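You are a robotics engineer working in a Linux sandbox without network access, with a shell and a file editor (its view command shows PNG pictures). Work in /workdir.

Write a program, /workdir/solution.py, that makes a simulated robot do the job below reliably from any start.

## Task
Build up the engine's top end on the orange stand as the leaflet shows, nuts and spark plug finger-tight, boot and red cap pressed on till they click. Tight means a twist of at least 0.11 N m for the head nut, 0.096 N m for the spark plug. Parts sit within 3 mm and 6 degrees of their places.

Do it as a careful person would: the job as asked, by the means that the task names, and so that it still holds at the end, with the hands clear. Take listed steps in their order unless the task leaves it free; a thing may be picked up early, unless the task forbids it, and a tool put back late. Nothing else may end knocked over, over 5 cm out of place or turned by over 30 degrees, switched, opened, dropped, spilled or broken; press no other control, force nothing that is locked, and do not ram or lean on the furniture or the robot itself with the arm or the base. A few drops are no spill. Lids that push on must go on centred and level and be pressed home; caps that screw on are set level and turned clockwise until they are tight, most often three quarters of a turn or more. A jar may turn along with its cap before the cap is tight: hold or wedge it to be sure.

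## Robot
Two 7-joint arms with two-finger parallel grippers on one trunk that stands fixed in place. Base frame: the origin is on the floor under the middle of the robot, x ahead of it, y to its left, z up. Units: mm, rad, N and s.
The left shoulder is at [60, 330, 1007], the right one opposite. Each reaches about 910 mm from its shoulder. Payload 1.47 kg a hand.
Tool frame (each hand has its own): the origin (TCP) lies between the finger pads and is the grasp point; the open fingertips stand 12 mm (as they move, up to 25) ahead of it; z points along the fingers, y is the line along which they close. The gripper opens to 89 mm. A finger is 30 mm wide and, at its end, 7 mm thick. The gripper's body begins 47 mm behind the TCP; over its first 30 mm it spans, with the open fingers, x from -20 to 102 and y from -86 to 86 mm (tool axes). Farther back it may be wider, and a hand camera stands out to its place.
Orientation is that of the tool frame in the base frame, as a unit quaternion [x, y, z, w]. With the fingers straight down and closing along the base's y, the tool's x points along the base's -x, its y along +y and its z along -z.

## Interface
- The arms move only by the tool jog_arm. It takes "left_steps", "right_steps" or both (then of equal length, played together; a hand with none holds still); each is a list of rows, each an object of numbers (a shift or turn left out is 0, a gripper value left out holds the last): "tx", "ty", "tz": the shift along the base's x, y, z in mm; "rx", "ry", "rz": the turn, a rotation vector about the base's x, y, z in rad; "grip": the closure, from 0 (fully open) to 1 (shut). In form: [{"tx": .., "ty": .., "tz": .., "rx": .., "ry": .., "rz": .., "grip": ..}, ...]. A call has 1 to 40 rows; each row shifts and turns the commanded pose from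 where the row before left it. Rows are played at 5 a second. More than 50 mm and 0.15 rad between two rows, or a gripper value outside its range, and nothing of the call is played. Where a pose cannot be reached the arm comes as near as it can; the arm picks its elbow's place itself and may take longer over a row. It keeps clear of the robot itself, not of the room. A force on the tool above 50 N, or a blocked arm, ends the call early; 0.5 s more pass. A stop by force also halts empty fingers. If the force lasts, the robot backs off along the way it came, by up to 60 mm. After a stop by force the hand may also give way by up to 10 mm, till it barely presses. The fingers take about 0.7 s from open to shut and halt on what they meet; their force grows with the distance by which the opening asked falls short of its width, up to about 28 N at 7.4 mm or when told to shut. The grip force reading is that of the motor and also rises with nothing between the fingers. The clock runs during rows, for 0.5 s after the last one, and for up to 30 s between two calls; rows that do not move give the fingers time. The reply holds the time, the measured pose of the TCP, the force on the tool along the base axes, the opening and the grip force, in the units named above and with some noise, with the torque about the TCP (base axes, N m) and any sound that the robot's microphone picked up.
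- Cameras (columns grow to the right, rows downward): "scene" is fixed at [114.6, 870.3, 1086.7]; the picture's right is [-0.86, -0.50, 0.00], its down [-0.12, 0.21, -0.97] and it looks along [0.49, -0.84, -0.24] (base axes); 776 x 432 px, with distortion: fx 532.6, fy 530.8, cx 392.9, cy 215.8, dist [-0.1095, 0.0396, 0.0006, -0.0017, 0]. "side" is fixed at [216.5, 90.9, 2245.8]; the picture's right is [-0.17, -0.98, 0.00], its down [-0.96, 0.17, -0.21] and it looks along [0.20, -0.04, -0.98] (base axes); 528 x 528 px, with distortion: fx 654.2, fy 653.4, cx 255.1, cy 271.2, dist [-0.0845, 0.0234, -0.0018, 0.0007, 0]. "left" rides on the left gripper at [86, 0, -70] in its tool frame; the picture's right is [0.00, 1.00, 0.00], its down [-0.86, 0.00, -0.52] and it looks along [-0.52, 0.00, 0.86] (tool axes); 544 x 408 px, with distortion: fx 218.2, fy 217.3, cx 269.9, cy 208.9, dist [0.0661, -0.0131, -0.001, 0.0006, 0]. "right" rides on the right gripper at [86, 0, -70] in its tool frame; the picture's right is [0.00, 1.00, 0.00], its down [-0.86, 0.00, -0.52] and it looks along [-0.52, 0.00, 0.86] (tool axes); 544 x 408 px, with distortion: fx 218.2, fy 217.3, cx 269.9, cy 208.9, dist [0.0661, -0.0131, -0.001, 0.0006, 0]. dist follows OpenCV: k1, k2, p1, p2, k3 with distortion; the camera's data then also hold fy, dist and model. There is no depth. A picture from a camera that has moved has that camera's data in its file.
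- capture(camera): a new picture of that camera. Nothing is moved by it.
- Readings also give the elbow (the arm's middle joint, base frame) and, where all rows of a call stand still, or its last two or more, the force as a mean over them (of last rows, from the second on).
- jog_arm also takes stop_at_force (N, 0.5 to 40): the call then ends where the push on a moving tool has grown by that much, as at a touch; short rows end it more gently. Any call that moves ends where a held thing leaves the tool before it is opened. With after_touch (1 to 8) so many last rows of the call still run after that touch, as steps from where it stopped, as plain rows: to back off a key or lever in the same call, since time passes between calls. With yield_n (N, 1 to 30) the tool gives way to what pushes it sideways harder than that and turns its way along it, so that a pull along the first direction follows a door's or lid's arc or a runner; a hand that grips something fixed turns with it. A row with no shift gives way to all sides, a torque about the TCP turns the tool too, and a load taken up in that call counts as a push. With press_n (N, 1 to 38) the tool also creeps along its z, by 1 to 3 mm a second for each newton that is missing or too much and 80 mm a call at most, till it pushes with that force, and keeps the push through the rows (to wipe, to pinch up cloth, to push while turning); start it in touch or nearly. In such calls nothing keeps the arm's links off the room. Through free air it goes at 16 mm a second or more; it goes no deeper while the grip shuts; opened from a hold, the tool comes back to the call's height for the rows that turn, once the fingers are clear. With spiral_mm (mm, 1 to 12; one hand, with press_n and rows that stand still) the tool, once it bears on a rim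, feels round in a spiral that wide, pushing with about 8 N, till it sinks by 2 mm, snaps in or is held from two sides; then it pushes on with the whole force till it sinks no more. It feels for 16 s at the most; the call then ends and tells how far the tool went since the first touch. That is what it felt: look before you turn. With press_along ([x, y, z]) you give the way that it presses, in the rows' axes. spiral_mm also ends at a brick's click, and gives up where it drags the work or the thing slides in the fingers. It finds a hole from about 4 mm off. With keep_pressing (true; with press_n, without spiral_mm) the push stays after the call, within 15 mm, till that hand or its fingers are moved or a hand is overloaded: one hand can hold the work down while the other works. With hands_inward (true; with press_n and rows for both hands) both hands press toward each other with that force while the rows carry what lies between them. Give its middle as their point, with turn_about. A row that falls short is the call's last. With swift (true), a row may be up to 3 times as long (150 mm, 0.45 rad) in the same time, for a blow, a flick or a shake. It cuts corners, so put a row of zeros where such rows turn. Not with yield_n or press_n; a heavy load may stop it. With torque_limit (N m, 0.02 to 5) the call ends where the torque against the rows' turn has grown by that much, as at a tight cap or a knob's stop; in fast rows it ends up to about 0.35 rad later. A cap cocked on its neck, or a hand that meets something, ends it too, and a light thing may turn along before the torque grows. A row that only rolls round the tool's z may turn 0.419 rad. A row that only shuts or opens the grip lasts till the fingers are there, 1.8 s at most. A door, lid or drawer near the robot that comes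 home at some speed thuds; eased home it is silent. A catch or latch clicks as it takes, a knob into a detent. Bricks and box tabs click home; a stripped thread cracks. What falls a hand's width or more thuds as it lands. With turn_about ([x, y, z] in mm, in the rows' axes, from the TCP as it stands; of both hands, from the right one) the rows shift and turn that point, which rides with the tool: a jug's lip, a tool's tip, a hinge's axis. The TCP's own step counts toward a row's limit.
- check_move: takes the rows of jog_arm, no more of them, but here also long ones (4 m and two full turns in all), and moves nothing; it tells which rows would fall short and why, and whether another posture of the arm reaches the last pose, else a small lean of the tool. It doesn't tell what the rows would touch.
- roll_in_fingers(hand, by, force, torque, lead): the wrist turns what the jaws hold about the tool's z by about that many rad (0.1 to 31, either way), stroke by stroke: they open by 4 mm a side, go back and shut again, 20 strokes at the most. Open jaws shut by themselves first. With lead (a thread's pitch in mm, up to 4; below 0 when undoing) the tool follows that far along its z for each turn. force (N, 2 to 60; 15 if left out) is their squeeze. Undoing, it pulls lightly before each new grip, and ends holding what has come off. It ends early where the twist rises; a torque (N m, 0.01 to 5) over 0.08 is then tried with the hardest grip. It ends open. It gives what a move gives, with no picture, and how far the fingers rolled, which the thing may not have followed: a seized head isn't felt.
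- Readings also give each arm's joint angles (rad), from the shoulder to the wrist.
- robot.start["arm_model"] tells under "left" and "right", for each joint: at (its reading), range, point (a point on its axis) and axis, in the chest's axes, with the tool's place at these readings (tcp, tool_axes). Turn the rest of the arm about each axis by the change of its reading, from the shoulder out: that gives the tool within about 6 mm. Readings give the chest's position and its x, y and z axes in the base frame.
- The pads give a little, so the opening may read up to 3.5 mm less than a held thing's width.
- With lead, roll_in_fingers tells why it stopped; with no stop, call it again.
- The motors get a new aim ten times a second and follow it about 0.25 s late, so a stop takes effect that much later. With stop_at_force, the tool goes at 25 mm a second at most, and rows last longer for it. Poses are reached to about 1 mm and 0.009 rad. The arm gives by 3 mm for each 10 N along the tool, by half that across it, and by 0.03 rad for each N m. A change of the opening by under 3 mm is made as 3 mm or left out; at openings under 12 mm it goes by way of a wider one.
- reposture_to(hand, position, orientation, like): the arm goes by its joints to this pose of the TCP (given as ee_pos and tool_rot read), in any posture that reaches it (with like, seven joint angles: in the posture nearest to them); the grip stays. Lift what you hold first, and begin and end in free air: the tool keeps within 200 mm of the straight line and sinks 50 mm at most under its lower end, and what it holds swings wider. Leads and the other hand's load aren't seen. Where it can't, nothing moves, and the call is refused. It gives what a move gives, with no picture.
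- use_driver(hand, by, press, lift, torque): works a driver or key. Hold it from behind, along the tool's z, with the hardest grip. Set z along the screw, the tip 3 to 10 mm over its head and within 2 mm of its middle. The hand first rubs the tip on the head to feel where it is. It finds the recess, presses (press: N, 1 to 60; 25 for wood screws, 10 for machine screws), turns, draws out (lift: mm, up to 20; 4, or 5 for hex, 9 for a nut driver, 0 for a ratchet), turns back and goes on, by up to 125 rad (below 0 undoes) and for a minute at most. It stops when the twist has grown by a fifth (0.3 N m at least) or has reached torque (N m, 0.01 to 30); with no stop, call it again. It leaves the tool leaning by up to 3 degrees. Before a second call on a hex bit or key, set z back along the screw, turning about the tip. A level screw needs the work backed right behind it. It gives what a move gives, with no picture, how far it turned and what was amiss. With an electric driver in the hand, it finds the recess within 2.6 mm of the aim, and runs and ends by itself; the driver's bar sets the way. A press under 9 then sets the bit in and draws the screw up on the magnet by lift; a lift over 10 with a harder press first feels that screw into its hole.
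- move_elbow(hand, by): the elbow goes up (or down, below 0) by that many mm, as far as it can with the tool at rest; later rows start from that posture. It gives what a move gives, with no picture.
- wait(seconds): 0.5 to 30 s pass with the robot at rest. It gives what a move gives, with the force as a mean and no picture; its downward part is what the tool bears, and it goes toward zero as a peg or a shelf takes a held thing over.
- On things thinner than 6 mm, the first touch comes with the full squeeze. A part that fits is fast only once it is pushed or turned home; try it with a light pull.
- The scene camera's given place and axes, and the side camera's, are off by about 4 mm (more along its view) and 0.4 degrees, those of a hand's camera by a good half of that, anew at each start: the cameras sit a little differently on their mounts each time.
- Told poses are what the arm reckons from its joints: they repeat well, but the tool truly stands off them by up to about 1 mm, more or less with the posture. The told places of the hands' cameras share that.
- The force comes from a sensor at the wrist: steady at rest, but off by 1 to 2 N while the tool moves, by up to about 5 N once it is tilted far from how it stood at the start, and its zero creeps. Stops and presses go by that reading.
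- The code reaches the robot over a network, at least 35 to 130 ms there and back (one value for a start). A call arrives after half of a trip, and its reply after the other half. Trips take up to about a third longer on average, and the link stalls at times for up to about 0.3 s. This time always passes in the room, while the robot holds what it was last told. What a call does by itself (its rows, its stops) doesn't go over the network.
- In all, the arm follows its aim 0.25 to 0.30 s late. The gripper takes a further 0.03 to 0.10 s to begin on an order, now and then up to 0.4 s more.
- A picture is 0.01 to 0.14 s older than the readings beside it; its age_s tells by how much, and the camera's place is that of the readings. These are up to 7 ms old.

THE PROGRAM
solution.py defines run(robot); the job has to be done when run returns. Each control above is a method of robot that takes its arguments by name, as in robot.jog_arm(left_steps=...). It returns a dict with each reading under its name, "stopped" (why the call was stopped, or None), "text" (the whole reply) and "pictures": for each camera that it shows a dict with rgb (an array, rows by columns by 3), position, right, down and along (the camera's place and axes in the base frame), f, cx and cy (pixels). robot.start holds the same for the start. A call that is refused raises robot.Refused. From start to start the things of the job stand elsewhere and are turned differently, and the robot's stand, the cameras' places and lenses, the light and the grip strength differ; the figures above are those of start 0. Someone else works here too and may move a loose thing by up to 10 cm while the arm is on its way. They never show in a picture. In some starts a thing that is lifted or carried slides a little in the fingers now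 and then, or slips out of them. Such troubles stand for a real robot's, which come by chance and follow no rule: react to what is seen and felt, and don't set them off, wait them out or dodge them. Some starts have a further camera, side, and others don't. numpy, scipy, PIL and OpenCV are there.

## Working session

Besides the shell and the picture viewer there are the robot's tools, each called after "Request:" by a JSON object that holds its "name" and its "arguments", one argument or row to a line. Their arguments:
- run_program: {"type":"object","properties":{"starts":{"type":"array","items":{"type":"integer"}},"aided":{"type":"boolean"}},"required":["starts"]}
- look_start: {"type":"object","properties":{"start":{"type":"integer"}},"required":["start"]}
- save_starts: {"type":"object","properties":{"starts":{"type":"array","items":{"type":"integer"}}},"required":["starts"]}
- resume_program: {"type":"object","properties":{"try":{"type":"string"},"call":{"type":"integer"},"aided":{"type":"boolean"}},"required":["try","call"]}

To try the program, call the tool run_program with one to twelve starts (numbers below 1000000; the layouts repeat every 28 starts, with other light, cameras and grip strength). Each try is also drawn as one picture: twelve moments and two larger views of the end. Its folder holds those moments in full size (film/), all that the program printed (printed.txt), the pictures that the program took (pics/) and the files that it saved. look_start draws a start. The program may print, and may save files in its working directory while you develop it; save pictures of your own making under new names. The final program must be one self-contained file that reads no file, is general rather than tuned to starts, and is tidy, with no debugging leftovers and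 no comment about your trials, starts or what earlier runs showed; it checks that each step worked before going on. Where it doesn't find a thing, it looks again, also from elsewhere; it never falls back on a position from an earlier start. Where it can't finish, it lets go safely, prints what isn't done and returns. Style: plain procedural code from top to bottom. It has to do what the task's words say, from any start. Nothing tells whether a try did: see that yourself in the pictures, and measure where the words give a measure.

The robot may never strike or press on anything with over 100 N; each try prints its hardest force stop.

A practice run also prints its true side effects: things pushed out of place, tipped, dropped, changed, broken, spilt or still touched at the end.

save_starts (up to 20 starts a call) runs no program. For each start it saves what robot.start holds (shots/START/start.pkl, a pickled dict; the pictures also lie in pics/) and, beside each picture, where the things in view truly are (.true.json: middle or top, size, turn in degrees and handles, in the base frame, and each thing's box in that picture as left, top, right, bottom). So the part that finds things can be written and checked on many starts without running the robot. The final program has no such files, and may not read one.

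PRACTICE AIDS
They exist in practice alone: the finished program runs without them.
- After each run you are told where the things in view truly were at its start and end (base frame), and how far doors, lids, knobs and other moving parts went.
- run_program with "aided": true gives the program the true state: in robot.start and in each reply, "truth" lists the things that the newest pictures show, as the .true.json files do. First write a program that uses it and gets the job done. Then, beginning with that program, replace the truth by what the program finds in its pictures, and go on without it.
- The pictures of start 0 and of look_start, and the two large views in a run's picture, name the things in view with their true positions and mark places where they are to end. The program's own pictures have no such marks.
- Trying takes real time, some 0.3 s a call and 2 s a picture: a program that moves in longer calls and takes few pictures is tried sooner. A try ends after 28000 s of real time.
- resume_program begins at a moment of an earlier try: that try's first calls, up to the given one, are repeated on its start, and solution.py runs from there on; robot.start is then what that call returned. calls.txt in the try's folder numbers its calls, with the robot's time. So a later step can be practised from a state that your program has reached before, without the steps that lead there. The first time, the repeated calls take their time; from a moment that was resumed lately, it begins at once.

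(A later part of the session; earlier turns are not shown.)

```bash
cd /workdir; cat src/g_motion.py src/h_look.py
```

```text
# ---------------------------------------------------------------- moving the arms

def call(job, control, **arguments):
    """Uses one of the robot's controls and keeps its readings."""
    reply = getattr(job["robot"], control)(**arguments)
    job["now"].update(reply)
    job["clicked"] |= "heard: snap" in reply["text"]
    return reply


def tool_pose(job, hand):
    return frame(job["now"][hand + "_ee_pos"], Rotation.from_quat(job["now"][hand + "_tool_rot"]).as_matrix())


def height_of(job, hand):
    return job["now"][hand + "_ee_pos"][2]


def opening_of(job, hand):
    return job["now"][hand + "_opening"]


def row(shift=(0, 0, 0), spin=(0, 0, 0)):
    return dict(zip(("tx", "ty", "tz", "rx", "ry", "rz"), map(float, np.r_[shift, spin])))


def closure(opening):
    return {"grip": float(np.clip(1 - opening / OPEN, 0, 1))}


def rows_along(poses, pace=1.0):
    """Even rows that lead through the poses; at pace 1 they are nearly as long as rows may be."""
    poses = np.array(poses)
    turns = Rotation.from_matrix(poses[:, :3, :3])
    effort = np.maximum(np.linalg.norm(np.diff(poses[:, :3, 3], axis=0), axis=1) / 45,
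                        (turns[1:] * turns[:-1].inv()).magnitude() / 0.14)
    done = np.r_[0, np.cumsum(effort / pace + 1e-6)]
    marks = np.linspace(0, done[-1], int(np.ceil(done[-1])) + 1)
    places = np.array([np.interp(marks, done, poses[:, axis, 3]) for axis in range(3)]).T
    turns = Slerp(done, turns)(marks)
    return [row(*change) for change in zip(np.diff(places, axis=0), (turns[1:] * turns[:-1].inv()).as_rotvec())]


def play(job, hand, rows, **options):
    """Plays rows and tells why they were stopped, if they were. A load that left the fingers ends the try."""
    for start in range(0, len(rows), 40):
        stopped = call(job, "jog_arm", **{hand + "_steps": rows[start:start + 40]}, **options)["stopped"]
        load = job["load"]
        if load and load["hand"] == hand and opening_of(job, hand) < load["asked"] + 2.5:
            job["load"] = None
            raise Missed(f"the {load['kind']} slipped out of the fingers")
        if stopped:
            return stopped
    return None


def move(job, hand, goal, pace=1.0, **options):
    return play(job, hand, rows_along([tool_pose(job, hand), goal], pace), **options)


def settle(job, hand, goal, within=0.5):
    """Goes straight to a near pose and corrects until it is there."""
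    for _ in range(4):
        now = tool_pose(job, hand)
        if np.linalg.norm((goal - now)[:3, 3] * [1, 1, 0.3]) < within and apart(goal[:3, :3], now[:3, :3]) < 0.8:
            return
        move(job, hand, goal, 0.5)
    if np.linalg.norm((goal - tool_pose(job, hand))[:3, 3]) > 3:
        raise Missed("the arm fell short of its pose")


def feel_down(job, hand, by, force, way=UP):
    """Lowers the tool gently and tells whether it touched something."""
    count = max(int(np.ceil(by / 4)), 1)
    return bool(play(job, hand, [row(-way * by / count)] * count, stop_at_force=force))


def moving_points(job, hand, opening):
    """Points on the hand, while its fingers go to an opening, and on its load."""
    narrow, wide = sorted(max(round(value), 4) for value in (opening, opening_of(job, hand)))
    points = list(hand_points(wide, narrow))
    if job["load"] and job["load"]["hand"] == hand:
        points.append(carry(job["load"]["pose"], surface(job["load"]["model"]["solids"], 8)))
    return np.vstack(points).astype(np.float32)


def clear_over(job, hand, pose, opening, by):
    """The pose, raised as far as it takes to be so much over all things, and drawn in to be in reach."""
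    space, shoulder = free_space(job, everything(job)), job["shoulders"][hand]
    pose = shifted(pose, UP * max(by - gaps(space, "wide", pose[None], moving_points(job, hand, opening))[0], 0))
    return shifted(pose, unit((shoulder - pose[:3, 3]) * LEVEL) * max(5 - spare_reach(shoulder, pose), 0))


def falls_short(job, hand, poses):
    text = job["robot"].check_move(**{hand + "_steps": rows_along(poses, 3.0)[:40]})["text"]
    return "would fall short" in text


def go(job, hand, goal, opening=None):
    """Goes to a pose by a free way, with the fingers at an opening when it comes down. False if it can't."""
    start, shoulder, space = tool_pose(job, hand), job["shoulders"][hand], free_space(job, everything(job))
    points = moving_points(job, hand, opening or opening_of(job, hand))
    ways = [(route(space, shoulder, start, goal, points, pull), pull) for pull in (0, 70, 140)]
    for way, _ in sorted(ways, key=lambda option: option[0][:, 2, 3].max() + option[1] / 2):
        if falls_short(job, hand, [start, *way, goal]):
            continue
        rows = rows_along([start, way[0]], 0.8) + [row()] + rows_along(way) + [row()] + rows_along([way[-1], goal], 0.6)
        if opening:
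            rows[len(rows) // 3].update(closure(opening))
        if play(job, hand, rows):
            raise Missed("the arm was stopped on its way")
        return np.linalg.norm((goal - tool_pose(job, hand))[:3, 3]) < 8
    return False


def home(job, hand):
    """A pose in free air in front of a hand's shoulder."""
    shoulder = job["shoulders"][hand]
    return frame(shoulder + [330, np.sign(shoulder[1]) * 70, 20], DOWN)


def untangle(job, hand):
    """Brings an arm home by its joints, into the posture that it has at the start but with the wrist unrolled."""
    pose = tool_pose(job, hand)
    inward = unit((job["shoulders"][hand] - pose[:3, 3]) * LEVEL)
    move(job, hand, clear_over(job, hand, shifted(pose, 20 * UP), opening_of(job, hand), 70), 0.6)
    go(job, hand, frame(home(job, hand)[:3, 3] - 100 * inward, pose[:3, :3]))
    like = list(job["robot"].start[hand + "_joint angles"][:6]) + [0.0]
    call(job, "reposture_to", hand=hand, position=home(job, hand)[:3, 3].tolist(), like=like,
         orientation=Rotation.from_matrix(DOWN).as_quat().tolist())


def travel(job, hand, goal, opening=None):
    """Goes to a pose, after the other hand has gone out of the way."""
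    other = HANDS[hand == HANDS[0]]
    if np.linalg.norm((home(job, other) - tool_pose(job, other))[:3, 3]) > 40:
        park(job, other)
    if not go(job, hand, goal, opening):
        untangle(job, hand)
        if not go(job, hand, goal, opening):
            job["banned"][hand].append(goal)
            raise Missed("a pose is out of the arm's reach")


def park(job, hand):
    if not go(job, hand, home(job, hand)) or job["now"][hand + "_joint angles"][5] < 0.3:
        untangle(job, hand)

# ---------------------------------------------------------------- looking

def snapshot(job, hand):
    """A hand camera's picture, with the fingers as they stand in it."""
    picture = call(job, "capture", camera=hand)["pictures"][hand]
    fingers = thing("fingers", tool_pose(job, hand), model(finger_solids(max(opening_of(job, hand), 4))))
    return {"hand": hand, "picture": picture, "own": [fingers]}


def view_of(job, shot):
    camera = job["cameras"][shot["hand"]]
    return make_view(shot["picture"], told_eye(shot["picture"]) @ camera["fix"], camera["cast"], shot["own"])


def look(job, hand):
    return view_of(job, snapshot(job, hand))


def look_down(job, hand, place):
    """A picture straight down from a place of the camera, or from as near to it as is free."""
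    rotation = turn("z", bearing(place - job["shoulders"][hand]) / 2) @ turn("y", -31) @ DOWN
    pose = frame(place - rotation @ (86, 0, -70), rotation)
    travel(job, hand, clear_over(job, hand, pose, OPEN, 30), OPEN)
    return snapshot(job, hand)


def calibrate(job, hand, shots):
    """Learns how a hand's camera truly sits and what cast it has, from pictures with open fingers."""
    pictures = [shot["picture"] for shot in shots]
    told = np.linalg.inv(shots[0]["own"][0]["pose"]) @ told_eye(pictures[0])
    job["cameras"][hand] = {"fix": np.linalg.inv(told) @ true_mount(pictures, told, 88.8),
                            "cast": np.median([colour_cast(picture["rgb"]) for picture in pictures], axis=0)}


def find_stand(job):
    """Finds the engine on its stand, and with it the bench's height, from high up."""
    for hand, offset in (("left", (540, -240, 125)), ("right", (540, 240, 125)),
                         ("left", (470, 0, 150)), ("right", (470, 0, 150))):
        shot = look_down(job, hand, job["shoulders"][hand] + offset)
        job["cameras"].setdefault(hand, {"fix": np.eye(4), "cast": colour_cast(shot["picture"]["rgb"])})
        view = view_of(job, shot)
        low = np.round(view["eye"][:2, 3]) - (280, 400)
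        for bench in job["bench"] + np.array([0, -20, 20, -40, 40]):
            pose, score = find_engine(MODELS["engine"], [view], bench, low, low + (680, 800))
            if score > 0.5:
                return frame(pose[:3, 3], turn("z", bearing(pose[:3, 0]))), shot
    raise Failed("the engine's stand can't be found")


def sight_engine(job, views, anchor=(0, 0, STUD_TOP), shape=None):
    """Brings the engine's pose up to date, so that it is truest at the anchor. False if it isn't seen there."""
    engine = job["engine"]
    others = neighbours(job["parts"], engine["pose"][:3, 3])
    if job["load"]:
        others.append(dict(job["load"], pose=tool_pose(job, job["load"]["hand"]) @ job["load"]["pose"]))
    pose, score, _ = fit(shape or engine["model"], engine["pose"], views, [4, 4, 0.3, 0.1, 0.1, 3], others)
    if score < 0.3:
        return False
    rotation = turn("z", bearing(pose[:3, 0]))
    engine["pose"] = frame(np.r_[(carry(pose, anchor) - rotation @ anchor)[:2], job["bench"]], rotation)
    return True


def find_engine_again(job):
    """Looks for the engine from above with a free hand, for it may have been moved."""
    engine = job["engine"]
    hands = [hand for hand in HANDS if not job["load"] or hand != job["load"]["hand"]]
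    for hand, offset in itertools.product(hands, ((-70, 0, 370), (-30, 60, 350))):
        views = [view_of(job, look_down(job, hand, engine["pose"][:3, 3] + offset))]
        pose, score = find_engine(engine["model"], views, job["bench"], job["low"], job["high"])
        if score > 0.4:
            engine["pose"] = standing(pose[:3, 3], job["bench"], bearing(pose[:3, 0]))
            return
    raise Failed("the engine's stand can't be found")


def in_frame(view, pose):
    """A view with all its poses given in the frame of a pose."""
    back = np.linalg.inv(pose)
    return dict(view, eye=back @ view["eye"], own=[dict(part, pose=back @ part["pose"]) for part in view["own"]])


def sweep(job, offset=(0, 0, 0)):
    """Pictures of the whole work place, by each hand of its side."""
    shots = []
    for hand, side in (("left", 1), ("right", -1)):
        spots = [(15, 0, 300), (20, 170, 265), (20, 370, 265), (-190, 370, 265), (-190, 170, 265), (-170, 0, 300)]
        for spot in spots if hand == "left" else spots[1:-1]:
            shots.append(look_down(job, hand, job["centre"] + np.multiply(spot, (1, side, 1)) + offset))
    return shots


def lacking(job, kind):
    """How many parts of a kind are still to be fitted but haven't been found."""
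    return sum(task["kind"] == kind for task in job["to do"]) - sum(item["kind"] == kind for item in job["parts"])


def find_parts(job, views):
    """Finds anew all the parts that are still to be fitted; where a near look has shown none, they count less."""
    def doubted(item):
        return sum(other["kind"] == item["kind"] and np.linalg.norm(middle_of(other) - middle_of(item)) < 10
                   for other in job["mistakes"])

    job["parts"] = []
    for kind in WANTED:
        wanted = lacking(job, kind)
        found = detect(job, kind, views, job["parts"] + [job["engine"]], wanted + 3) if wanted else []
        for item in sorted((item for item in found if doubted(item) < 2), key=doubted)[:wanted]:
            job["parts"].append(dict(item, views=views_of(views, middle_of(item), 3)))


def search(job, views=()):
    """Looks over the work place, from other places each time, until every part that is needed is found."""
    views = list(views)
    for offset in ((60, 60, 40), (-50, -70, 60), (0, 110, 90)):
        if views and not any(lacking(job, kind) for kind in WANTED):
            return
        views += [view_of(job, shot) for shot in sweep(job, offset)]
        find_parts(job, views)


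def survey(job):
    """Finds the engine, the boards, the parts and what else is on the bench."""
    pose, overview = find_stand(job)
    job.update(engine=thing("engine", pose), centre=pose[:3, 3], bench=pose[2, 3],
               low=np.round(pose[:2, 3]) - (400, 620), high=np.round(pose[:2, 3]) + (360, 620))
    shots = sweep(job)
    for hand in HANDS:
        calibrate(job, hand, [shot for shot in shots if shot["hand"] == hand])
    views = [view_of(job, shot) for shot in shots + [overview]]
    pose = fit(MODELS["engine"], pose, views, [4, 4, 4, 0.05, 0.05, 3])[0]
    job.update(engine=thing("engine", frame(pose[:3, 3], turn("z", bearing(pose[:3, 0])))), bench=pose[2, 3])
    job["boards"] = find_boards(views, job["engine"], job["low"], job["high"])
    find_parts(job, views)
    job["clutter"] = find_clutter(job, views, job["parts"] + [job["engine"]])
    search(job, views)


def other_poses(job, item):
    """How else a part could lie where it was seen, with how far off each guess may be and how likely it is."""
    kind, pose, place = item["kind"], item["pose"], middle_of(item)
    free, flat = [3, 3, 3, 10, 10, 10], [3, 3, 0.05, 0.1, 0.1, 10]
    options = [(pose, free, 0.0)]
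    if kind == "barrel":
        options += [(pose @ frame(rotation=turn("z", angle)), free, -0.01) for angle in (90, 180, 270)]
    if kind in SYMMETRY:
        return options
    floors = {ground(job, place + 10 * heading(way)) for way in range(0, 360, 45)}
    if kind == "cap" and len(floors) > 1:
        options += [(guess, free, 0.0) for guess in leaning(kind, place, job["bench"])]
    if abs(pose[2, 2]) > 0.8 or kind not in LYING_RADIUS:
        return options + [(standing(place, z + 8 * (kind == "washer" and pose[2, 3] > z + 4)), flat, 0.1) for z in floors]
    options.append((pose @ frame(2 * item["model"]["middle"], DOWN), free, 0.0))
    return options + [(lying(kind, place, z, bearing(pose[:3, 2]) + turned), flat, 0.04)
                      for z in floors for turned in (0, 180)]


def look_again(job, hand, item):
    """Brings a part's pose up to date with a near picture. Ends the try if the part isn't there any more."""
    view, shape = look(job, hand), item["model"]
    known = [other for other in job["parts"] + [job["engine"]] if other is not item]
    near, level = neighbours(known, middle_of(item)), [4, 4, 0.05, 0.1, 0.1, 8]
    score = fit(shape, item["pose"], [view], level, near)[1]
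    if score < 0.5:
        fresh = detect(job, item["kind"], [view], known, 1)
        if fresh and fresh[0]["score"] > score + 0.12:
            moved = np.linalg.norm(middle_of(fresh[0]) - middle_of(item)) > 6
            item.update(fresh[0], views=[] if moved else item["views"])
            near = neighbours(known, middle_of(item))
        elif score < LEAST_SCORE * (0.6 if item.get("confirmed") else 1):
            job["parts"] = [other for other in job["parts"] if other is not item]
            job["mistakes"].append(item)
            raise Missed(f"the {item['kind']} isn't where it was seen")
    item["views"] = item["views"][:2] + item["views"][2:][-1:] + [view]
    fits = [(fit(shape, guess, item["views"], spread, near, (4, 3, 2, 2)), bonus)
            for guess, spread, bonus in other_poses(job, item)]
    pose = max(fits, key=lambda result: result[0][1] + result[1])[0][0]
    item["pose"], item["score"], _ = fit(shape, pose, [view], level, near, (4, 3, 2, 2))
    item["confirmed"] = True


def sight_load(job, view):
    """Corrects how the load sits in the fingers.

    One view tells little of a small thing's distance, so that is taken to have slid the way its weight pulls.
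    """
    load = job["load"]
    tool = tool_pose(job, load["hand"])
    level = frame(tool[:3, 3], turn("z", bearing(tool[:3, 1]) - 90))
    view, guess = in_frame(view, level), np.linalg.inv(level) @ tool @ load["pose"]
    small = is_round(load["kind"])
    close = fit(load["model"], guess, [view], [0.3, 0.2, 0.3, 0.3, 1, 0.3] if small else [2, 2, 2, 3, 3, 2],
                spans=(4, 3, 2, 2) if small else (8, 6, 4, 3, 2, 2))
    slid = [fit(load["model"], shifted(guess, -UP * by), [view], [0.3, 0.2, 3, 0.3, 8, 0.3] if small else [3, 2, 3, 3, 8, 2],
                spans=(8, 6, 4, 3, 2, 2)) for by in (0, 4)]
    pose, score, _ = max([(close[0], close[1] + 0.12, 0)] + slid, key=lambda result: result[1])
    if score > 0.35:
        load["pose"] = np.linalg.inv(tool) @ level @ pose


def dowel_shows(view, seat):
    """Whether a seated dowel's bright rim shows in front of its stud."""
    top = carry(seat, UP * 16)
    way = bearing(view["eye"][:3, 3] - top)
    arc = np.array([heading(way + angle) for angle in range(-40, 41, 10)])
    tops = top + np.outer(np.arange(-1, 1.1, 0.5), heading(way))[:, None]
    outer, inner = (sample(view["shades"]["light"], pixels(view, tops + radius * arc)).mean(1) for radius in (5.1, 2.0))
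    return (outer - inner).max() > 0.12


def seen_at(job, kind, seat, views):
    """The part that the views show at or near a seat, or None. All this is in the engine's frame."""
    if kind == "dowel":
        return thing(kind, seat) if dowel_shows(views[-1], seat) else None
    engine = dict(job["engine"], pose=np.eye(4))
    fits = [fit(MODELS[kind], shifted(seat, UP * higher), views, [1, 1, 3, 3, 3, 2], [engine], (4, 3, 2, 2))
            for higher in (0, 8)]
    pose, score, in_sight = max(fits, key=lambda result: result[1])
    return thing(kind, pose, score=score) if score > LEAST_SCORE and in_sight > 0.1 else None
```

```bash
cd /workdir; cat src/i_steps.py; cat dev/hooks.py dev/t_flush.py; cat tmp/ed.py; cat tmp/lg
```

```text
# ---------------------------------------------------------------- handling the parts

def approach(job, plan, goal):
    """Brings the hand over a part, looking at it from nearer each time. Returns the plan as it then stands."""
    item, height = plan["item"], 60
    for _ in range(6):
        hand, pose, opening = plan["hand"], plan["pose"], plan["opening"]
        if height > 30:
            travel(job, hand, clear_over(job, hand, shifted(pose, UP * height), opening, 15), opening)
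        else:
            above = shifted(pose, UP * height)
            move(job, hand, frame(np.r_[above[:2, 3], tool_pose(job, hand)[2, 3]], above[:3, :3]), 0.7)
            if feel_down(job, hand, tool_pose(job, hand)[2, 3] - above[2, 3], 5):
                move(job, hand, shifted(tool_pose(job, hand), UP * 20))
        look_again(job, hand, item)
        plan = best_plan(job, item, goal, [hand], pose) or best_plan(job, item, goal)
        if plan is None:
            raise Missed(f"the {item['kind']} can't be taken as it lies")
        near = (plan["hand"] == hand and apart(plan["pose"][:3, :3], pose[:3, :3]) < 18
                and np.linalg.norm((plan["pose"] - pose)[:2, 3]) < 16)
        if near and height < 60:
            return plan
        height = 24 if near else 60
    raise Missed(f"the {item['kind']} can't be made out")


def pick(job, plan, goal):
    """Takes a part and lifts it."""
    plan = approach(job, plan, goal)
    hand, item, pose, width = plan["hand"], plan["item"], plan["pose"], plan["width"]
    way = unit(UP - pose[2, 1] * pose[:3, 1])
    if abs(opening_of(job, hand) - plan["opening"]) > 2:
        play(job, hand, [closure(plan["opening"])])
    settle(job, hand, shifted(pose, 22 * way), 0.5 if width > 80 else 0.9)
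    flush = pose[2, 3] - fingertip(width) < ground(job, pose[:3, 3]) + 0.9 and pose[2, 2] < -0.995
    feel_down(job, hand, 22 + 5 * flush, 4, way)
    if height_of(job, hand) - pose[2, 3] > 2.5 + fingertip(opening_of(job, hand)) - fingertip(width) + 2 * flush:
        move(job, hand, shifted(pose, 40 * way), 0.4)
        raise Missed(f"the fingers met something beside the {item['kind']}")
    asked = width - 7 if width > 80 else 0
    hold = np.linalg.inv(tool_pose(job, hand)) @ pose
    hold = frame(hold[:3, 3] * [1, 0, not flush]) @ np.linalg.inv(pose) @ levelled(item)
    play(job, hand, [closure(asked)])
    if not max(asked + 2.5, width - 7) < opening_of(job, hand) < width + 3:
        play(job, hand, [closure(plan["opening"])] + [row(10 * way)] * 4)
        raise Missed(f"the fingers didn't get hold of the {item['kind']}")
    job["parts"] = [other for other in job["parts"] if other is not item]
    job["load"] = dict(thing(item["kind"], hold), hand=hand, width=width, asked=asked, rested=item["pose"])
    play(job, hand, [row(8 * way)] * 2 + [row(15 * UP)] * 2)


def release_pose(job, goal):
    """The tool's best pose for bringing its load to one of the goal's targets."""
    load = job["load"]
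    pose = best_release(job, free_space(job, everything(job)), load["hand"], np.linalg.inv(load["pose"])[None],
                        np.array([load["width"]]), np.zeros(1), goal, slack=2)[2]
    if pose is None:
        raise Missed(f"the {load['kind']} can't be put down as it is held")
    return pose


def let_go(job, rise):
    """Opens the fingers a little and lifts them off the load. Returns where that was let go."""
    load, job["load"] = job["load"], None
    hand = load["hand"]
    pose = tool_pose(job, hand) @ load["pose"]
    count = int(rise // 12) + 1
    play(job, hand, [closure(load["width"] + 7), row(), row(4 * UP)] + [row(rise / count * UP)] * count)
    return pose


def lay_down(job):
    """Lays the load on a free place of a board."""
    load = job["load"]
    pose = release_pose(job, goal_aside(job, dict(load, pose=load["rested"])))
    travel(job, load["hand"], shifted(pose, 25 * UP))
    feel_down(job, load["hand"], 26, 3)
    target = pose @ load["pose"]
    let_go(job, 35)
    job["parts"].append(dict(thing(load["kind"], target), views=[]))


def set_aside(job, item):
    """Moves a part to where it is out of the way and easy to take."""
    goal = goal_aside(job, item)
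    plan = best_plan(job, item, goal)
    if plan is None:
        return False
    pick(job, plan, goal)
    lay_down(job)
    return True


def line_up(job, task):
    """Brings the load just over its place, by sight. Returns the tool's pose at the seat and where to let go."""
    load, over = job["load"], UP * (task["entry"] + 8)
    hand, pose = load["hand"], release_pose(job, goal_of(job, task))
    for attempt in range(3):
        travel(job, hand, shifted(pose, over))
        view = look(job, hand)
        sight_load(job, view)
        if not sight_engine(job, [view], task["seat"][:3, 3] + UP * task["entry"]) and attempt == 0:
            find_engine_again(job)
            pose = release_pose(job, goal_of(job, task))
            continue
        poses = alike(task["kind"], job["engine"]["pose"] @ task["seat"], 1) @ np.linalg.inv(load["pose"])
        before, pose = pose, poses[apart(poses[:, :3, :3], pose[:3, :3]).argmin()]
        if np.linalg.norm((pose - before)[:3, 3]) < 5 and apart(pose[:3, :3], before[:3, :3]) < 4:
            break
    settle(job, hand, shifted(pose, over - 2 * UP))
    space = free_space(job, everything(job))
    room = headroom(space, pose[None], min(load["width"] + 6, OPEN), load["width"], slack=2)[0][0]
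    return pose, float(np.clip(-room, 0, task["drop"]))


def feel_round(job, hand, press):
    """Feels for the hole under the load and pushes it in. Returns the reply."""
    return call(job, "jog_arm", **{hand + "_steps": [row()] * 3}, press_n=press, spiral_mm=3, press_along=[0, 0, -1])


def lower(job, task, seat_z, drop):
    """Lowers the load toward its seat, feeling round where it bears on a rim. Tells whether it got there."""
    hand, kind = job["load"]["hand"], task["kind"]
    loose = kind in ("dowel", "washer") or drop > 9
    level = seat_z + (drop if loose else min(drop, 3.5))
    for _ in range(8):
        before = height_of(job, hand)
        feel_down(job, hand, before - (level if loose else seat_z - 3), 2 if kind == "washer" else 4)
        if height_of(job, hand) < level + 2:
            return True
        if before - height_of(job, hand) < 1.5:
            before = height_of(job, hand)
            in_hole = task["press"] and feel_round(job, hand, task["press"])["stopped"]
            sunk = before - height_of(job, hand)
            if height_of(job, hand) < level + (4 if in_hole and sunk < 1 else 2):
                return True
            if sunk < 1:
                return False
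    return False


def push_on(job, task, seat_z):
    """Pushes the held cap or boot onto its place. Tells whether it is on, clicked home or not."""
    hand = job["load"]["hand"]
    job["clicked"] = False
    feel_down(job, hand, height_of(job, hand) - seat_z - 1, 4)
    for press in (task["press"], 35):
        if not job["clicked"]:
            feel_round(job, hand, press)
    return job["clicked"] or height_of(job, hand) < seat_z + 5


def press_home(job, task):
    """Presses the cap or the boot with the shut fingers till it clicks."""
    hand = job["turner"]
    top = carry(job["engine"]["pose"] @ task["seat"], UP * 2 * MODELS[task["kind"]]["middle"][2])
    pose = frame(top + UP * (fingertip(4) + 15), turn("z", bearing(top - job["shoulders"][hand])) @ DOWN)
    travel(job, hand, pose, 4)
    feel_down(job, hand, 17, 4)
    play(job, hand, [row()] * 8, press_n=35)
    move(job, hand, shifted(pose, 10 * UP), 0.4)
    if not job["clicked"]:
        print(f"the {task['kind']} was pressed, but no click was heard")


def put(job, task):
    """Brings the load into its place on the engine and lets go of it."""
    hand = job["load"]["hand"]
    for _ in range(3):
        pose, drop = line_up(job, task)
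        if push_on(job, task, pose[2, 3]) if task["kind"] in CLICKING else lower(job, task, pose[2, 3], drop):
            let_go(job, min(pose[2, 3] + task["entry"] + 35 - height_of(job, hand), 70))
            return hand
        now = tool_pose(job, hand)
        move(job, hand, shifted(now, UP * (pose[2, 3] + task["entry"] + 8 - now[2, 3])), 0.3)
    raise Missed(f"the {task['kind']} doesn't go into its place")


def check_seat(job, hand, task, seat):
    """Looks whether a part sits at a seat (a pose in the engine's frame); else it is a loose part again."""
    kind, engine, views, found = task["kind"], job["engine"], [], None
    shape = with_part(engine["model"], kind, seat)
    for roll in (None, -60, 60):
        if roll is not None:
            place = (engine["pose"] @ seat)[:3, 3]
            over = frame(place, turn("z", bearing(place - job["shoulders"][hand]) + roll) @ DOWN)
            over[2, 3] = job["bench"] + max(STUD_TOP, seat[2, 3] + 2 * MODELS[kind]["middle"][2]) + 35
            travel(job, hand, clear_over(job, hand, over, opening_of(job, hand), 15))
        view = look(job, hand)
        sight_engine(job, [view], seat[:3, 3], shape)
        views.append(in_frame(view, engine["pose"]))
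        found = seen_at(job, kind, seat, views)
        if found and np.linalg.norm((found["pose"] - seat)[:3, 3]) < 2.5 and found["pose"][2, 2] > 0.994:
            return
    if found:
        job["parts"].append(dict(found, pose=engine["pose"] @ found["pose"], views=[]))
    raise Missed(f"the {kind} isn't seen in its place")


def screw_down(job, task):
    """Turns a nut or the plug clockwise with the fingers, stroke by stroke, until it is tight."""
    hand, opening = job["turner"], 23 if task["kind"] == "nut" else 27
    sign, shoulder = (1 if hand == "left" else -1), job["shoulders"][hand]
    tips = job["bench"] + HEAD_FOOT + HEAD + 4.2
    above = carry(job["engine"]["pose"] @ task["seat"], UP * (2 * MODELS[task["kind"]]["middle"][2] + 6))
    rotation = turn("z", bearing(above - shoulder) + 40) @ DOWN
    travel(job, hand, frame(above + UP * fingertip(opening), rotation), opening)
    check_seat(job, hand, task, task["seat"])
    above[:2] = (job["engine"]["pose"] @ task["seat"])[:2, 3]
    hover = frame(above + UP * fingertip(opening), rotation)
    if np.linalg.norm((hover - tool_pose(job, hand))[:3, 3]) > 8:
        travel(job, hand, hover, opening)
    settle(job, hand, hover)
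    feel_down(job, hand, above[2] - tips, 4)
    twisted = 0.0
    for _ in range(12 if tool_pose(job, hand)[2, 3] < tips + fingertip(opening) + 4 else 0):
        back = 2.65 - sign * job["now"][hand + "_joint angles"][6]
        count = int(abs(back) // 0.415) + 1
        play(job, hand, [closure(opening)] + [row(spin=UP * back / count)] * count + [row(), closure(0)])
        if opening_of(job, hand) < 9:
            break
        if play(job, hand, [row(spin=UP * -0.415)] * 13, torque_limit=0.12):
            play(job, hand, [row(spin=UP * -0.05)] * 3)
            twisted = job["now"][hand + "_moment"][2]
            if twisted > 0.15:
                break
    count = int((above[2] - tips) // 10) + 1
    play(job, hand, [closure(opening), row()] + [row(10 * UP)] * count)
    if twisted <= 0.15:
        raise Failed(f"the {task['kind']} doesn't get tight")
    check_seat(job, hand, task, task["tight"])


def choose(job, task):
    """The plan for the easiest of the parts that a step could use, or None."""
    goal, plans = goal_of(job, task), []
    for item in sorted((item for item in job["parts"] if item["kind"] == task["kind"]), key=lambda item: -item["score"]):
        plans += [plan for plan in [best_plan(job, item, goal)] if plan]
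        if plans and plans[-1]["cost"] < 3:
            break
    return min(plans, key=lambda plan: plan["cost"], default=None)


def make_room(job, task):
    """Lays aside a part that can't be fitted as it lies, or else a neighbour that is in the fingers' way."""
    stuck = [item for item in job["parts"] if item["kind"] == task["kind"]]
    beside = [other for item in stuck for other in neighbours(job["parts"], middle_of(item), 75)
              if is_round(other["kind"]) and other["kind"] != "washer"]
    if not any(set_aside(job, item) for item in (stuck if is_round(task["kind"]) else []) + beside):
        raise Missed(f"the {task['kind']} can't be taken as it lies")


def do_step(job, task):
    """Fits one part, trying again where a try goes wrong."""
    for attempt in range(9):
        try:
            if job["load"]:
                lay_down(job)
            if attempt in (3, 6) or not any(item["kind"] == task["kind"] for item in job["parts"]):
                search(job)
            if not any(item["kind"] == task["kind"] for item in job["parts"]):
                raise Failed(f"no {task['kind']} can be found")
            plan = choose(job, task)
            if plan is None:
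                make_room(job, task)
                continue
            pick(job, plan, goal_of(job, task))
            hand = put(job, task)
            if task["kind"] in CLICKING and not job["clicked"]:
                hand = job["turner"]
                press_home(job, task)
            if task["kind"] in ("nut", "plug"):
                screw_down(job, task)
            else:
                check_seat(job, hand, task, task["seat"])
            job["engine"]["model"] = with_part(job["engine"]["model"], task["kind"], task["tight"])
            return
        except Missed as reason:
            print(f"{reason}; trying again")
    raise Failed(f"the {task['kind']} couldn't be fitted")


def slide_stand(job, shift):
    """Draws the stand nearer by the engine's piston."""
    engine, options = job["engine"], []
    for hand, angle, (lean, z) in itertools.product(HANDS, range(0, 360, 90), ((0, 118), (10, 120), (20, 130))):
        pose = engine["pose"] @ frame(UP * z, turn("z", angle) @ turn("y", -lean) @ DOWN)
        options.append((awkwardness(job, hand, pose[None], 198 - z)[0] + lean / 15, hand, pose, 198 - z))
    _, hand, pose, over = min(options, key=lambda option: option[0])
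    travel(job, hand, shifted(pose, UP * over), 62)
    before = engine["pose"]
    if not sight_engine(job, [look(job, hand)], (0, 0, 117)):
        find_engine_again(job)
        return
    pose = engine["pose"] @ np.linalg.inv(before) @ pose
    settle(job, hand, shifted(pose, UP * over))
    feel_down(job, hand, over, 6)
    play(job, hand, [closure(0)])
    start = tool_pose(job, hand)
    if start[2, 3] < pose[2, 3] + 6 and 42 < opening_of(job, hand) < 52:
        move(job, hand, shifted(start, shift + 4 * unit(shift)), 0.2)
        engine["pose"] = shifted(engine["pose"], (tool_pose(job, hand) - start)[:3, 3] * LEVEL)
        move(job, hand, shifted(tool_pose(job, hand), -3 * unit(shift)))
    play(job, hand, [closure(62), row()] + [row(UP * over / 6)] * 6)
    sight_engine(job, [look(job, hand)])


def bring_in_reach(job):
    """Makes sure that one hand can stand straight over every stud, as it must to turn the nuts."""
    for _ in range(6):
        job["turner"], shift = best_slide(job)
        if np.linalg.norm(shift) < 8:
            return
        way = swept_plate(job["engine"], shift)
        in_way = [item for item in job["parts"] if highest_within(free_space(job, [item]), way) > job["bench"] + 1]
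        try:
            if not in_way:
                slide_stand(job, shift)
            elif not set_aside(job, in_way[0]):
                return
        except Missed as reason:
            print(f"{reason}; trying again")


def finish(job):
    """Lays down what is still held and takes both hands clear."""
    try:
        if job["load"]:
            lay_down(job)
        for hand in HANDS:
            park(job, hand)
    except (Missed, job["robot"].Refused) as reason:
        print(f"the hands can't be taken clear: {reason}")


def run(robot):
    chest = np.array(robot.start["chest position"], float)
    job = {"robot": robot, "now": dict(robot.start), "load": None, "clicked": False, "cameras": {}, "to do": list(STEPS),
           "shoulders": {"left": chest + (60, 330, 0), "right": chest + (60, -330, 0)},
           "banned": {hand: [] for hand in HANDS}, "mistakes": [],
           "bench": chest[2] - 267, "low": np.array([0.0, -700.0]), "high": np.array([1000.0, 700.0]),
           "engine": None, "boards": [], "clutter": [], "parts": []}
    try:
        survey(job)
        bring_in_reach(job)
        while job["to do"]:
            do_step(job, job["to do"][0])
            print(f"fitted: {job['to do'].pop(0)['kind']}")
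    except (Failed, Missed, robot.Refused) as reason:
        print(f"stopped: {reason}")
        print("not done: " + ", ".join(task["kind"] for task in job["to do"]))
    finish(job)

# ======== DEV ========
import pickle as _pk, time as _time, traceback as _tb
np.set_printoptions(precision=1, suppress=True, linewidth=220)
_LOG = open('log.txt', 'a', buffering=1); _S = {'n': 0, 'depth': 0, 'looks': 0, 'truth': {}, 'T0': _time.time()}
_NAMES = {'barrel': 'cylinder barrel', 'head': 'cylinder head', 'nut': 'head nut', 'washer': 'copper washer', 'dowel': 'hollow dowel', 'plug': 'spark plug', 'boot': 'plug boot', 'cap': 'filler cap', 'engine': 'crankcase'}
def _log(*a): print(' ' * _S['depth'], *a, file=_LOG)
_print = print
def print(*a, **k):
    if not k: _print('##', *a, file=_LOG)
    if k or not a[0].startswith('fitted'): _print(*a, **k)
def _slim(x):
    if isinstance(x, dict): return {k: _slim(v) for k, v in x.items() if k not in ('robot', 'pictures', 'views', 'arm_model', 'shades')} if 'solids' not in x else x
    if isinstance(x, list): return [_slim(v) for v in x]
    return x
def _true(kind, place):
    c = [t for t in _S['truth'].get('now', []) if t['name'] == _NAMES.get(kind, kind)]
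    if not c: return ''
    t = min(c, key=lambda t: np.linalg.norm(t['centre'] - place)); return 'T%s y%d t%d' % (np.array(t['centre']), t['yaw'], t['tilt'])
def _pose(p): return '%s az%.1f tilt%.1f' % (p[:3, 3], bearing(p[:3, 2] if abs(p[2, 2]) < .8 else p[:3, 0]), np.degrees(np.arccos(np.clip(p[2, 2], -1, 1))))
_call = call
def call(job, control, **a):
    r = _call(job, control, **a); _S['job'] = job
    if 'truth' in r: _S['truth']['now'] = r['truth']
    h = a.get('hand') or a.get('camera') or ('left' if 'left_steps' in a else 'right'); n = job['now']
    if control != 'capture':
        x = ' | '.join(l for l in r['text'].split('\n') if not l.startswith(('left_', 'right_', 'time', 'chest', 'left joints', 'right joints', 'truth'))).split('; the commanded')[0]
        p = tool_pose(job, h)
        _log('.%.0f %s %s%d' % (n['time'], h[0], control[0], len(a.get(h + '_steps', ''))), p[:3, 3], 'ln%.0f tw%.0f' % (np.degrees(np.arccos(np.clip(-p[2, 2], -1, 1))), twist(job['shoulders'][h], p)), 'F', n[h + '_ft_force'], 'Mz', n[h + '_moment'][2], 'op', n[h + '_opening'], 'J', np.array(n[h + '_joint angles'][4:]), x.replace('the force on the tool changed by as much as was asked', 'FORCE')[:200])
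    return r
_snapshot = snapshot
def snapshot(job, hand):
    s = _snapshot(job, hand); _S['looks'] += 1
    st = _tb.extract_stack(); why = [f.name for f in st if f.name in ('sweep', 'find_stand', 'look_again', 'line_up', 'check_seat', 'slide_stand', 'screw_down')]
    pic = dict(s['picture'], rgb=cv2.imencode('.png', s['picture']['rgb'])[1])
    _pk.dump(dict(shot=dict(s, picture=pic), job=_slim(job), why=why, truth=_S['truth'].get('now'), item=_slim(_S.get('item'))), open('look%03d.pkl' % _S['looks'], 'wb'))
    _log('look', _S['looks'], why[-1:])
    return s
def _wrap(name, before=None, after=None):
    f = globals()[name]
    def g(*a, **k):
        if before: before(*a, **k)
        _S['depth'] += 1
        try: r = f(*a, **k)
        finally: _S['depth'] -= 1
        if after: after(r, *a, **k)
        return r
    globals()[name] = g
_fit = fit
def fit(*a, **k):
    r = _fit(*a, **k); _S.setdefault('fits', []).append(r); del _S['fits'][:-4]; return r
def _parts(job):
    for it in job['parts']: _log('  ', it['kind'], '%.2f' % it['score'], middle_of(it), _pose(it['pose']).split('] ')[1])
_wrap('survey', None, lambda r, job: (_log('SURVEY', _pose(job['engine']['pose']), job['now']['time']), _parts(job), _pk.dump(_slim(job), open('world.pkl', 'wb'))))
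_wrap('search', lambda job, v=(): _log('search', {k: lacking(job, k) for k in WANTED if lacking(job, k)}))
_wrap('do_step', lambda job, t: (_log('STEP', len(STEPS) - len(job['to do']), t['kind'], 't', job['now']['time'], 'real %.0f' % (_time.time() - _S['T0'])), _pk.dump(_slim(job), open('step%02d.pkl' % (len(STEPS) - len(job['to do'])), 'wb'))))
_wrap('look_again', lambda job, h, it: (_S.update(item=it), _S.update(was=middle_of(it))), lambda r, job, h, it: _log('again', it['kind'], '%.2f' % it['score'], middle_of(it), _pose(it['pose']).split('] ')[1], 'd', middle_of(it) - _S['was'], _true(it['kind'], middle_of(it))))
_wrap('best_plan', None, lambda r, job, it, *a: _log('plan', it['kind'], r and '%s c%.1f %s op%.0f w%.0f' % (r['hand'], r['cost'], r['pose'][:3, 3], r['opening'], r['width'])))
_wrap('sight_load', lambda job, v: _S.update(was=job['load']['pose']), lambda r, job, v: _log('load', '/'.join('%.2f' % f[1] for f in _S['fits'][-3:]), 'd', carry(job['load']['pose'], job['load']['model']['middle']) - carry(_S['was'], job['load']['model']['middle']), 'a%.1f' % apart(job['load']['pose'][:3, :3], _S['was'][:3, :3]), carry(tool_pose(job, job['load']['hand']) @ job['load']['pose'], job['load']['model']['middle']), _true(job['load']['kind'], tool_pose(job, job['load']['hand'])[:3, 3])))
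_wrap('sight_engine', None, lambda r, job, *a: _log('engine %.2f' % _S['fits'][-1][1], _pose(job['engine']['pose']), 'raw', _pose(_S['fits'][-1][0])))
_wrap('seen_at', None, lambda r, job, k, seat, v: _log('seen', k, ['%.2f/%.2f' % f[1:] for f in _S['fits'][-2:]], r and '%s %s' % ((r['pose'] - seat)[:3, 3], _pose(r['pose']).split('] ')[1]), _true(k, (job['engine']['pose'] @ seat)[:3, 3])))
_wrap('lower', lambda job, t, z, d: _log('lower to %.1f drop %.1f' % (z, d)), lambda r, *a: _log('lowered', r))
_wrap('push_on', lambda job, t, z: _log('lower to %.1f' % z), lambda r, *a: _log('lowered', r))
_wrap('falls_short', None, lambda r, job, h, p: r and _log('SHORT', job['robot'].check_move(**{h + '_steps': rows_along(p, 3.0)[:40]})['text'][:230], _pose(p[-1])))
for _n in ('untangle', 'set_aside', 'slide_stand', 'screw_down', 'lay_down', 'press_home'): _wrap(_n, lambda *a, _n=_n: _log(_n.upper()))
def bring_in_reach(job):
    for kind in ('washer', 'base gasket', 'washer'):
        item = next(i for i in job['parts'] if i['kind'] == kind)
        for k in range(3):
            try:
                if not set_aside(job, item): print('no plan', kind); break
                item = job['parts'][-1]; print('moved', kind)
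            except Missed as e: print(kind, e)
    raise Failed('test')
def finish(job): pass
import glob
def rep(a,b,n=1):
    F=[f for f in sorted(glob.glob('/workdir/src/*.py'))+['/workdir/dev/hooks.py'] if a in open(f).read()]
    assert len(F)==1 and open(F[0]).read().count(a)==n,(F,a[:70],[open(f).read().count(a) for f in F])
    s=open(F[0]).read();open(F[0],'w').write(s.replace(a,b))
def fn(name,new):
    "replace a whole top-level function"
    import re
    for f in sorted(glob.glob('/workdir/src/*.py')):
        s=open(f).read();m=re.search(r'^def %s\(.*?(?=\n\n\n\S|\n\n# ---|\n*\Z)'%name,s,re.S|re.M)
        if m:
            open(f,'w').write(s[:m.start()]+new.strip('\n')+s[m.end():] if new.strip() else s[:m.start()]+s[m.end():].lstrip('\n'));return
    raise KeyError(name)
#!/bin/bash
# lg RUN [from-pattern] [to-pattern]: compact log
sed -n "/${2:-SURVEY}/,/${3:-ZZZZ}/p" /workdir/runs/$1/log.txt | awk '/^ *lower to/{L=1} /^ *lowered/{L=0} /^ *look [0-9]/{k=$2;next} /^    [a-z ]+ [01]\.[0-9][0-9] \[/{next} /^ *\.[0-9]/{if(!L && $0!~/stopped|heard/)next} /^ *plan/{if($0!~/None/)next} /^ *engine/{if($2>0.55)next} /^ *(again|load|seen)/{$1="#"k" "$1} {print}' | sed -E 's/ J \[[^]]*\]//; s/ +/ /g; s/stopped in row ([0-9]+) \((left|right) hand\)/@\1/; s/the (left|right) tool went since the first touch:/went/; s/it sank and bears again, or is held from two sides/SANK/; s/\[ /[/g; s/ \]/]/g' | cut -c1-${W:-170}
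```

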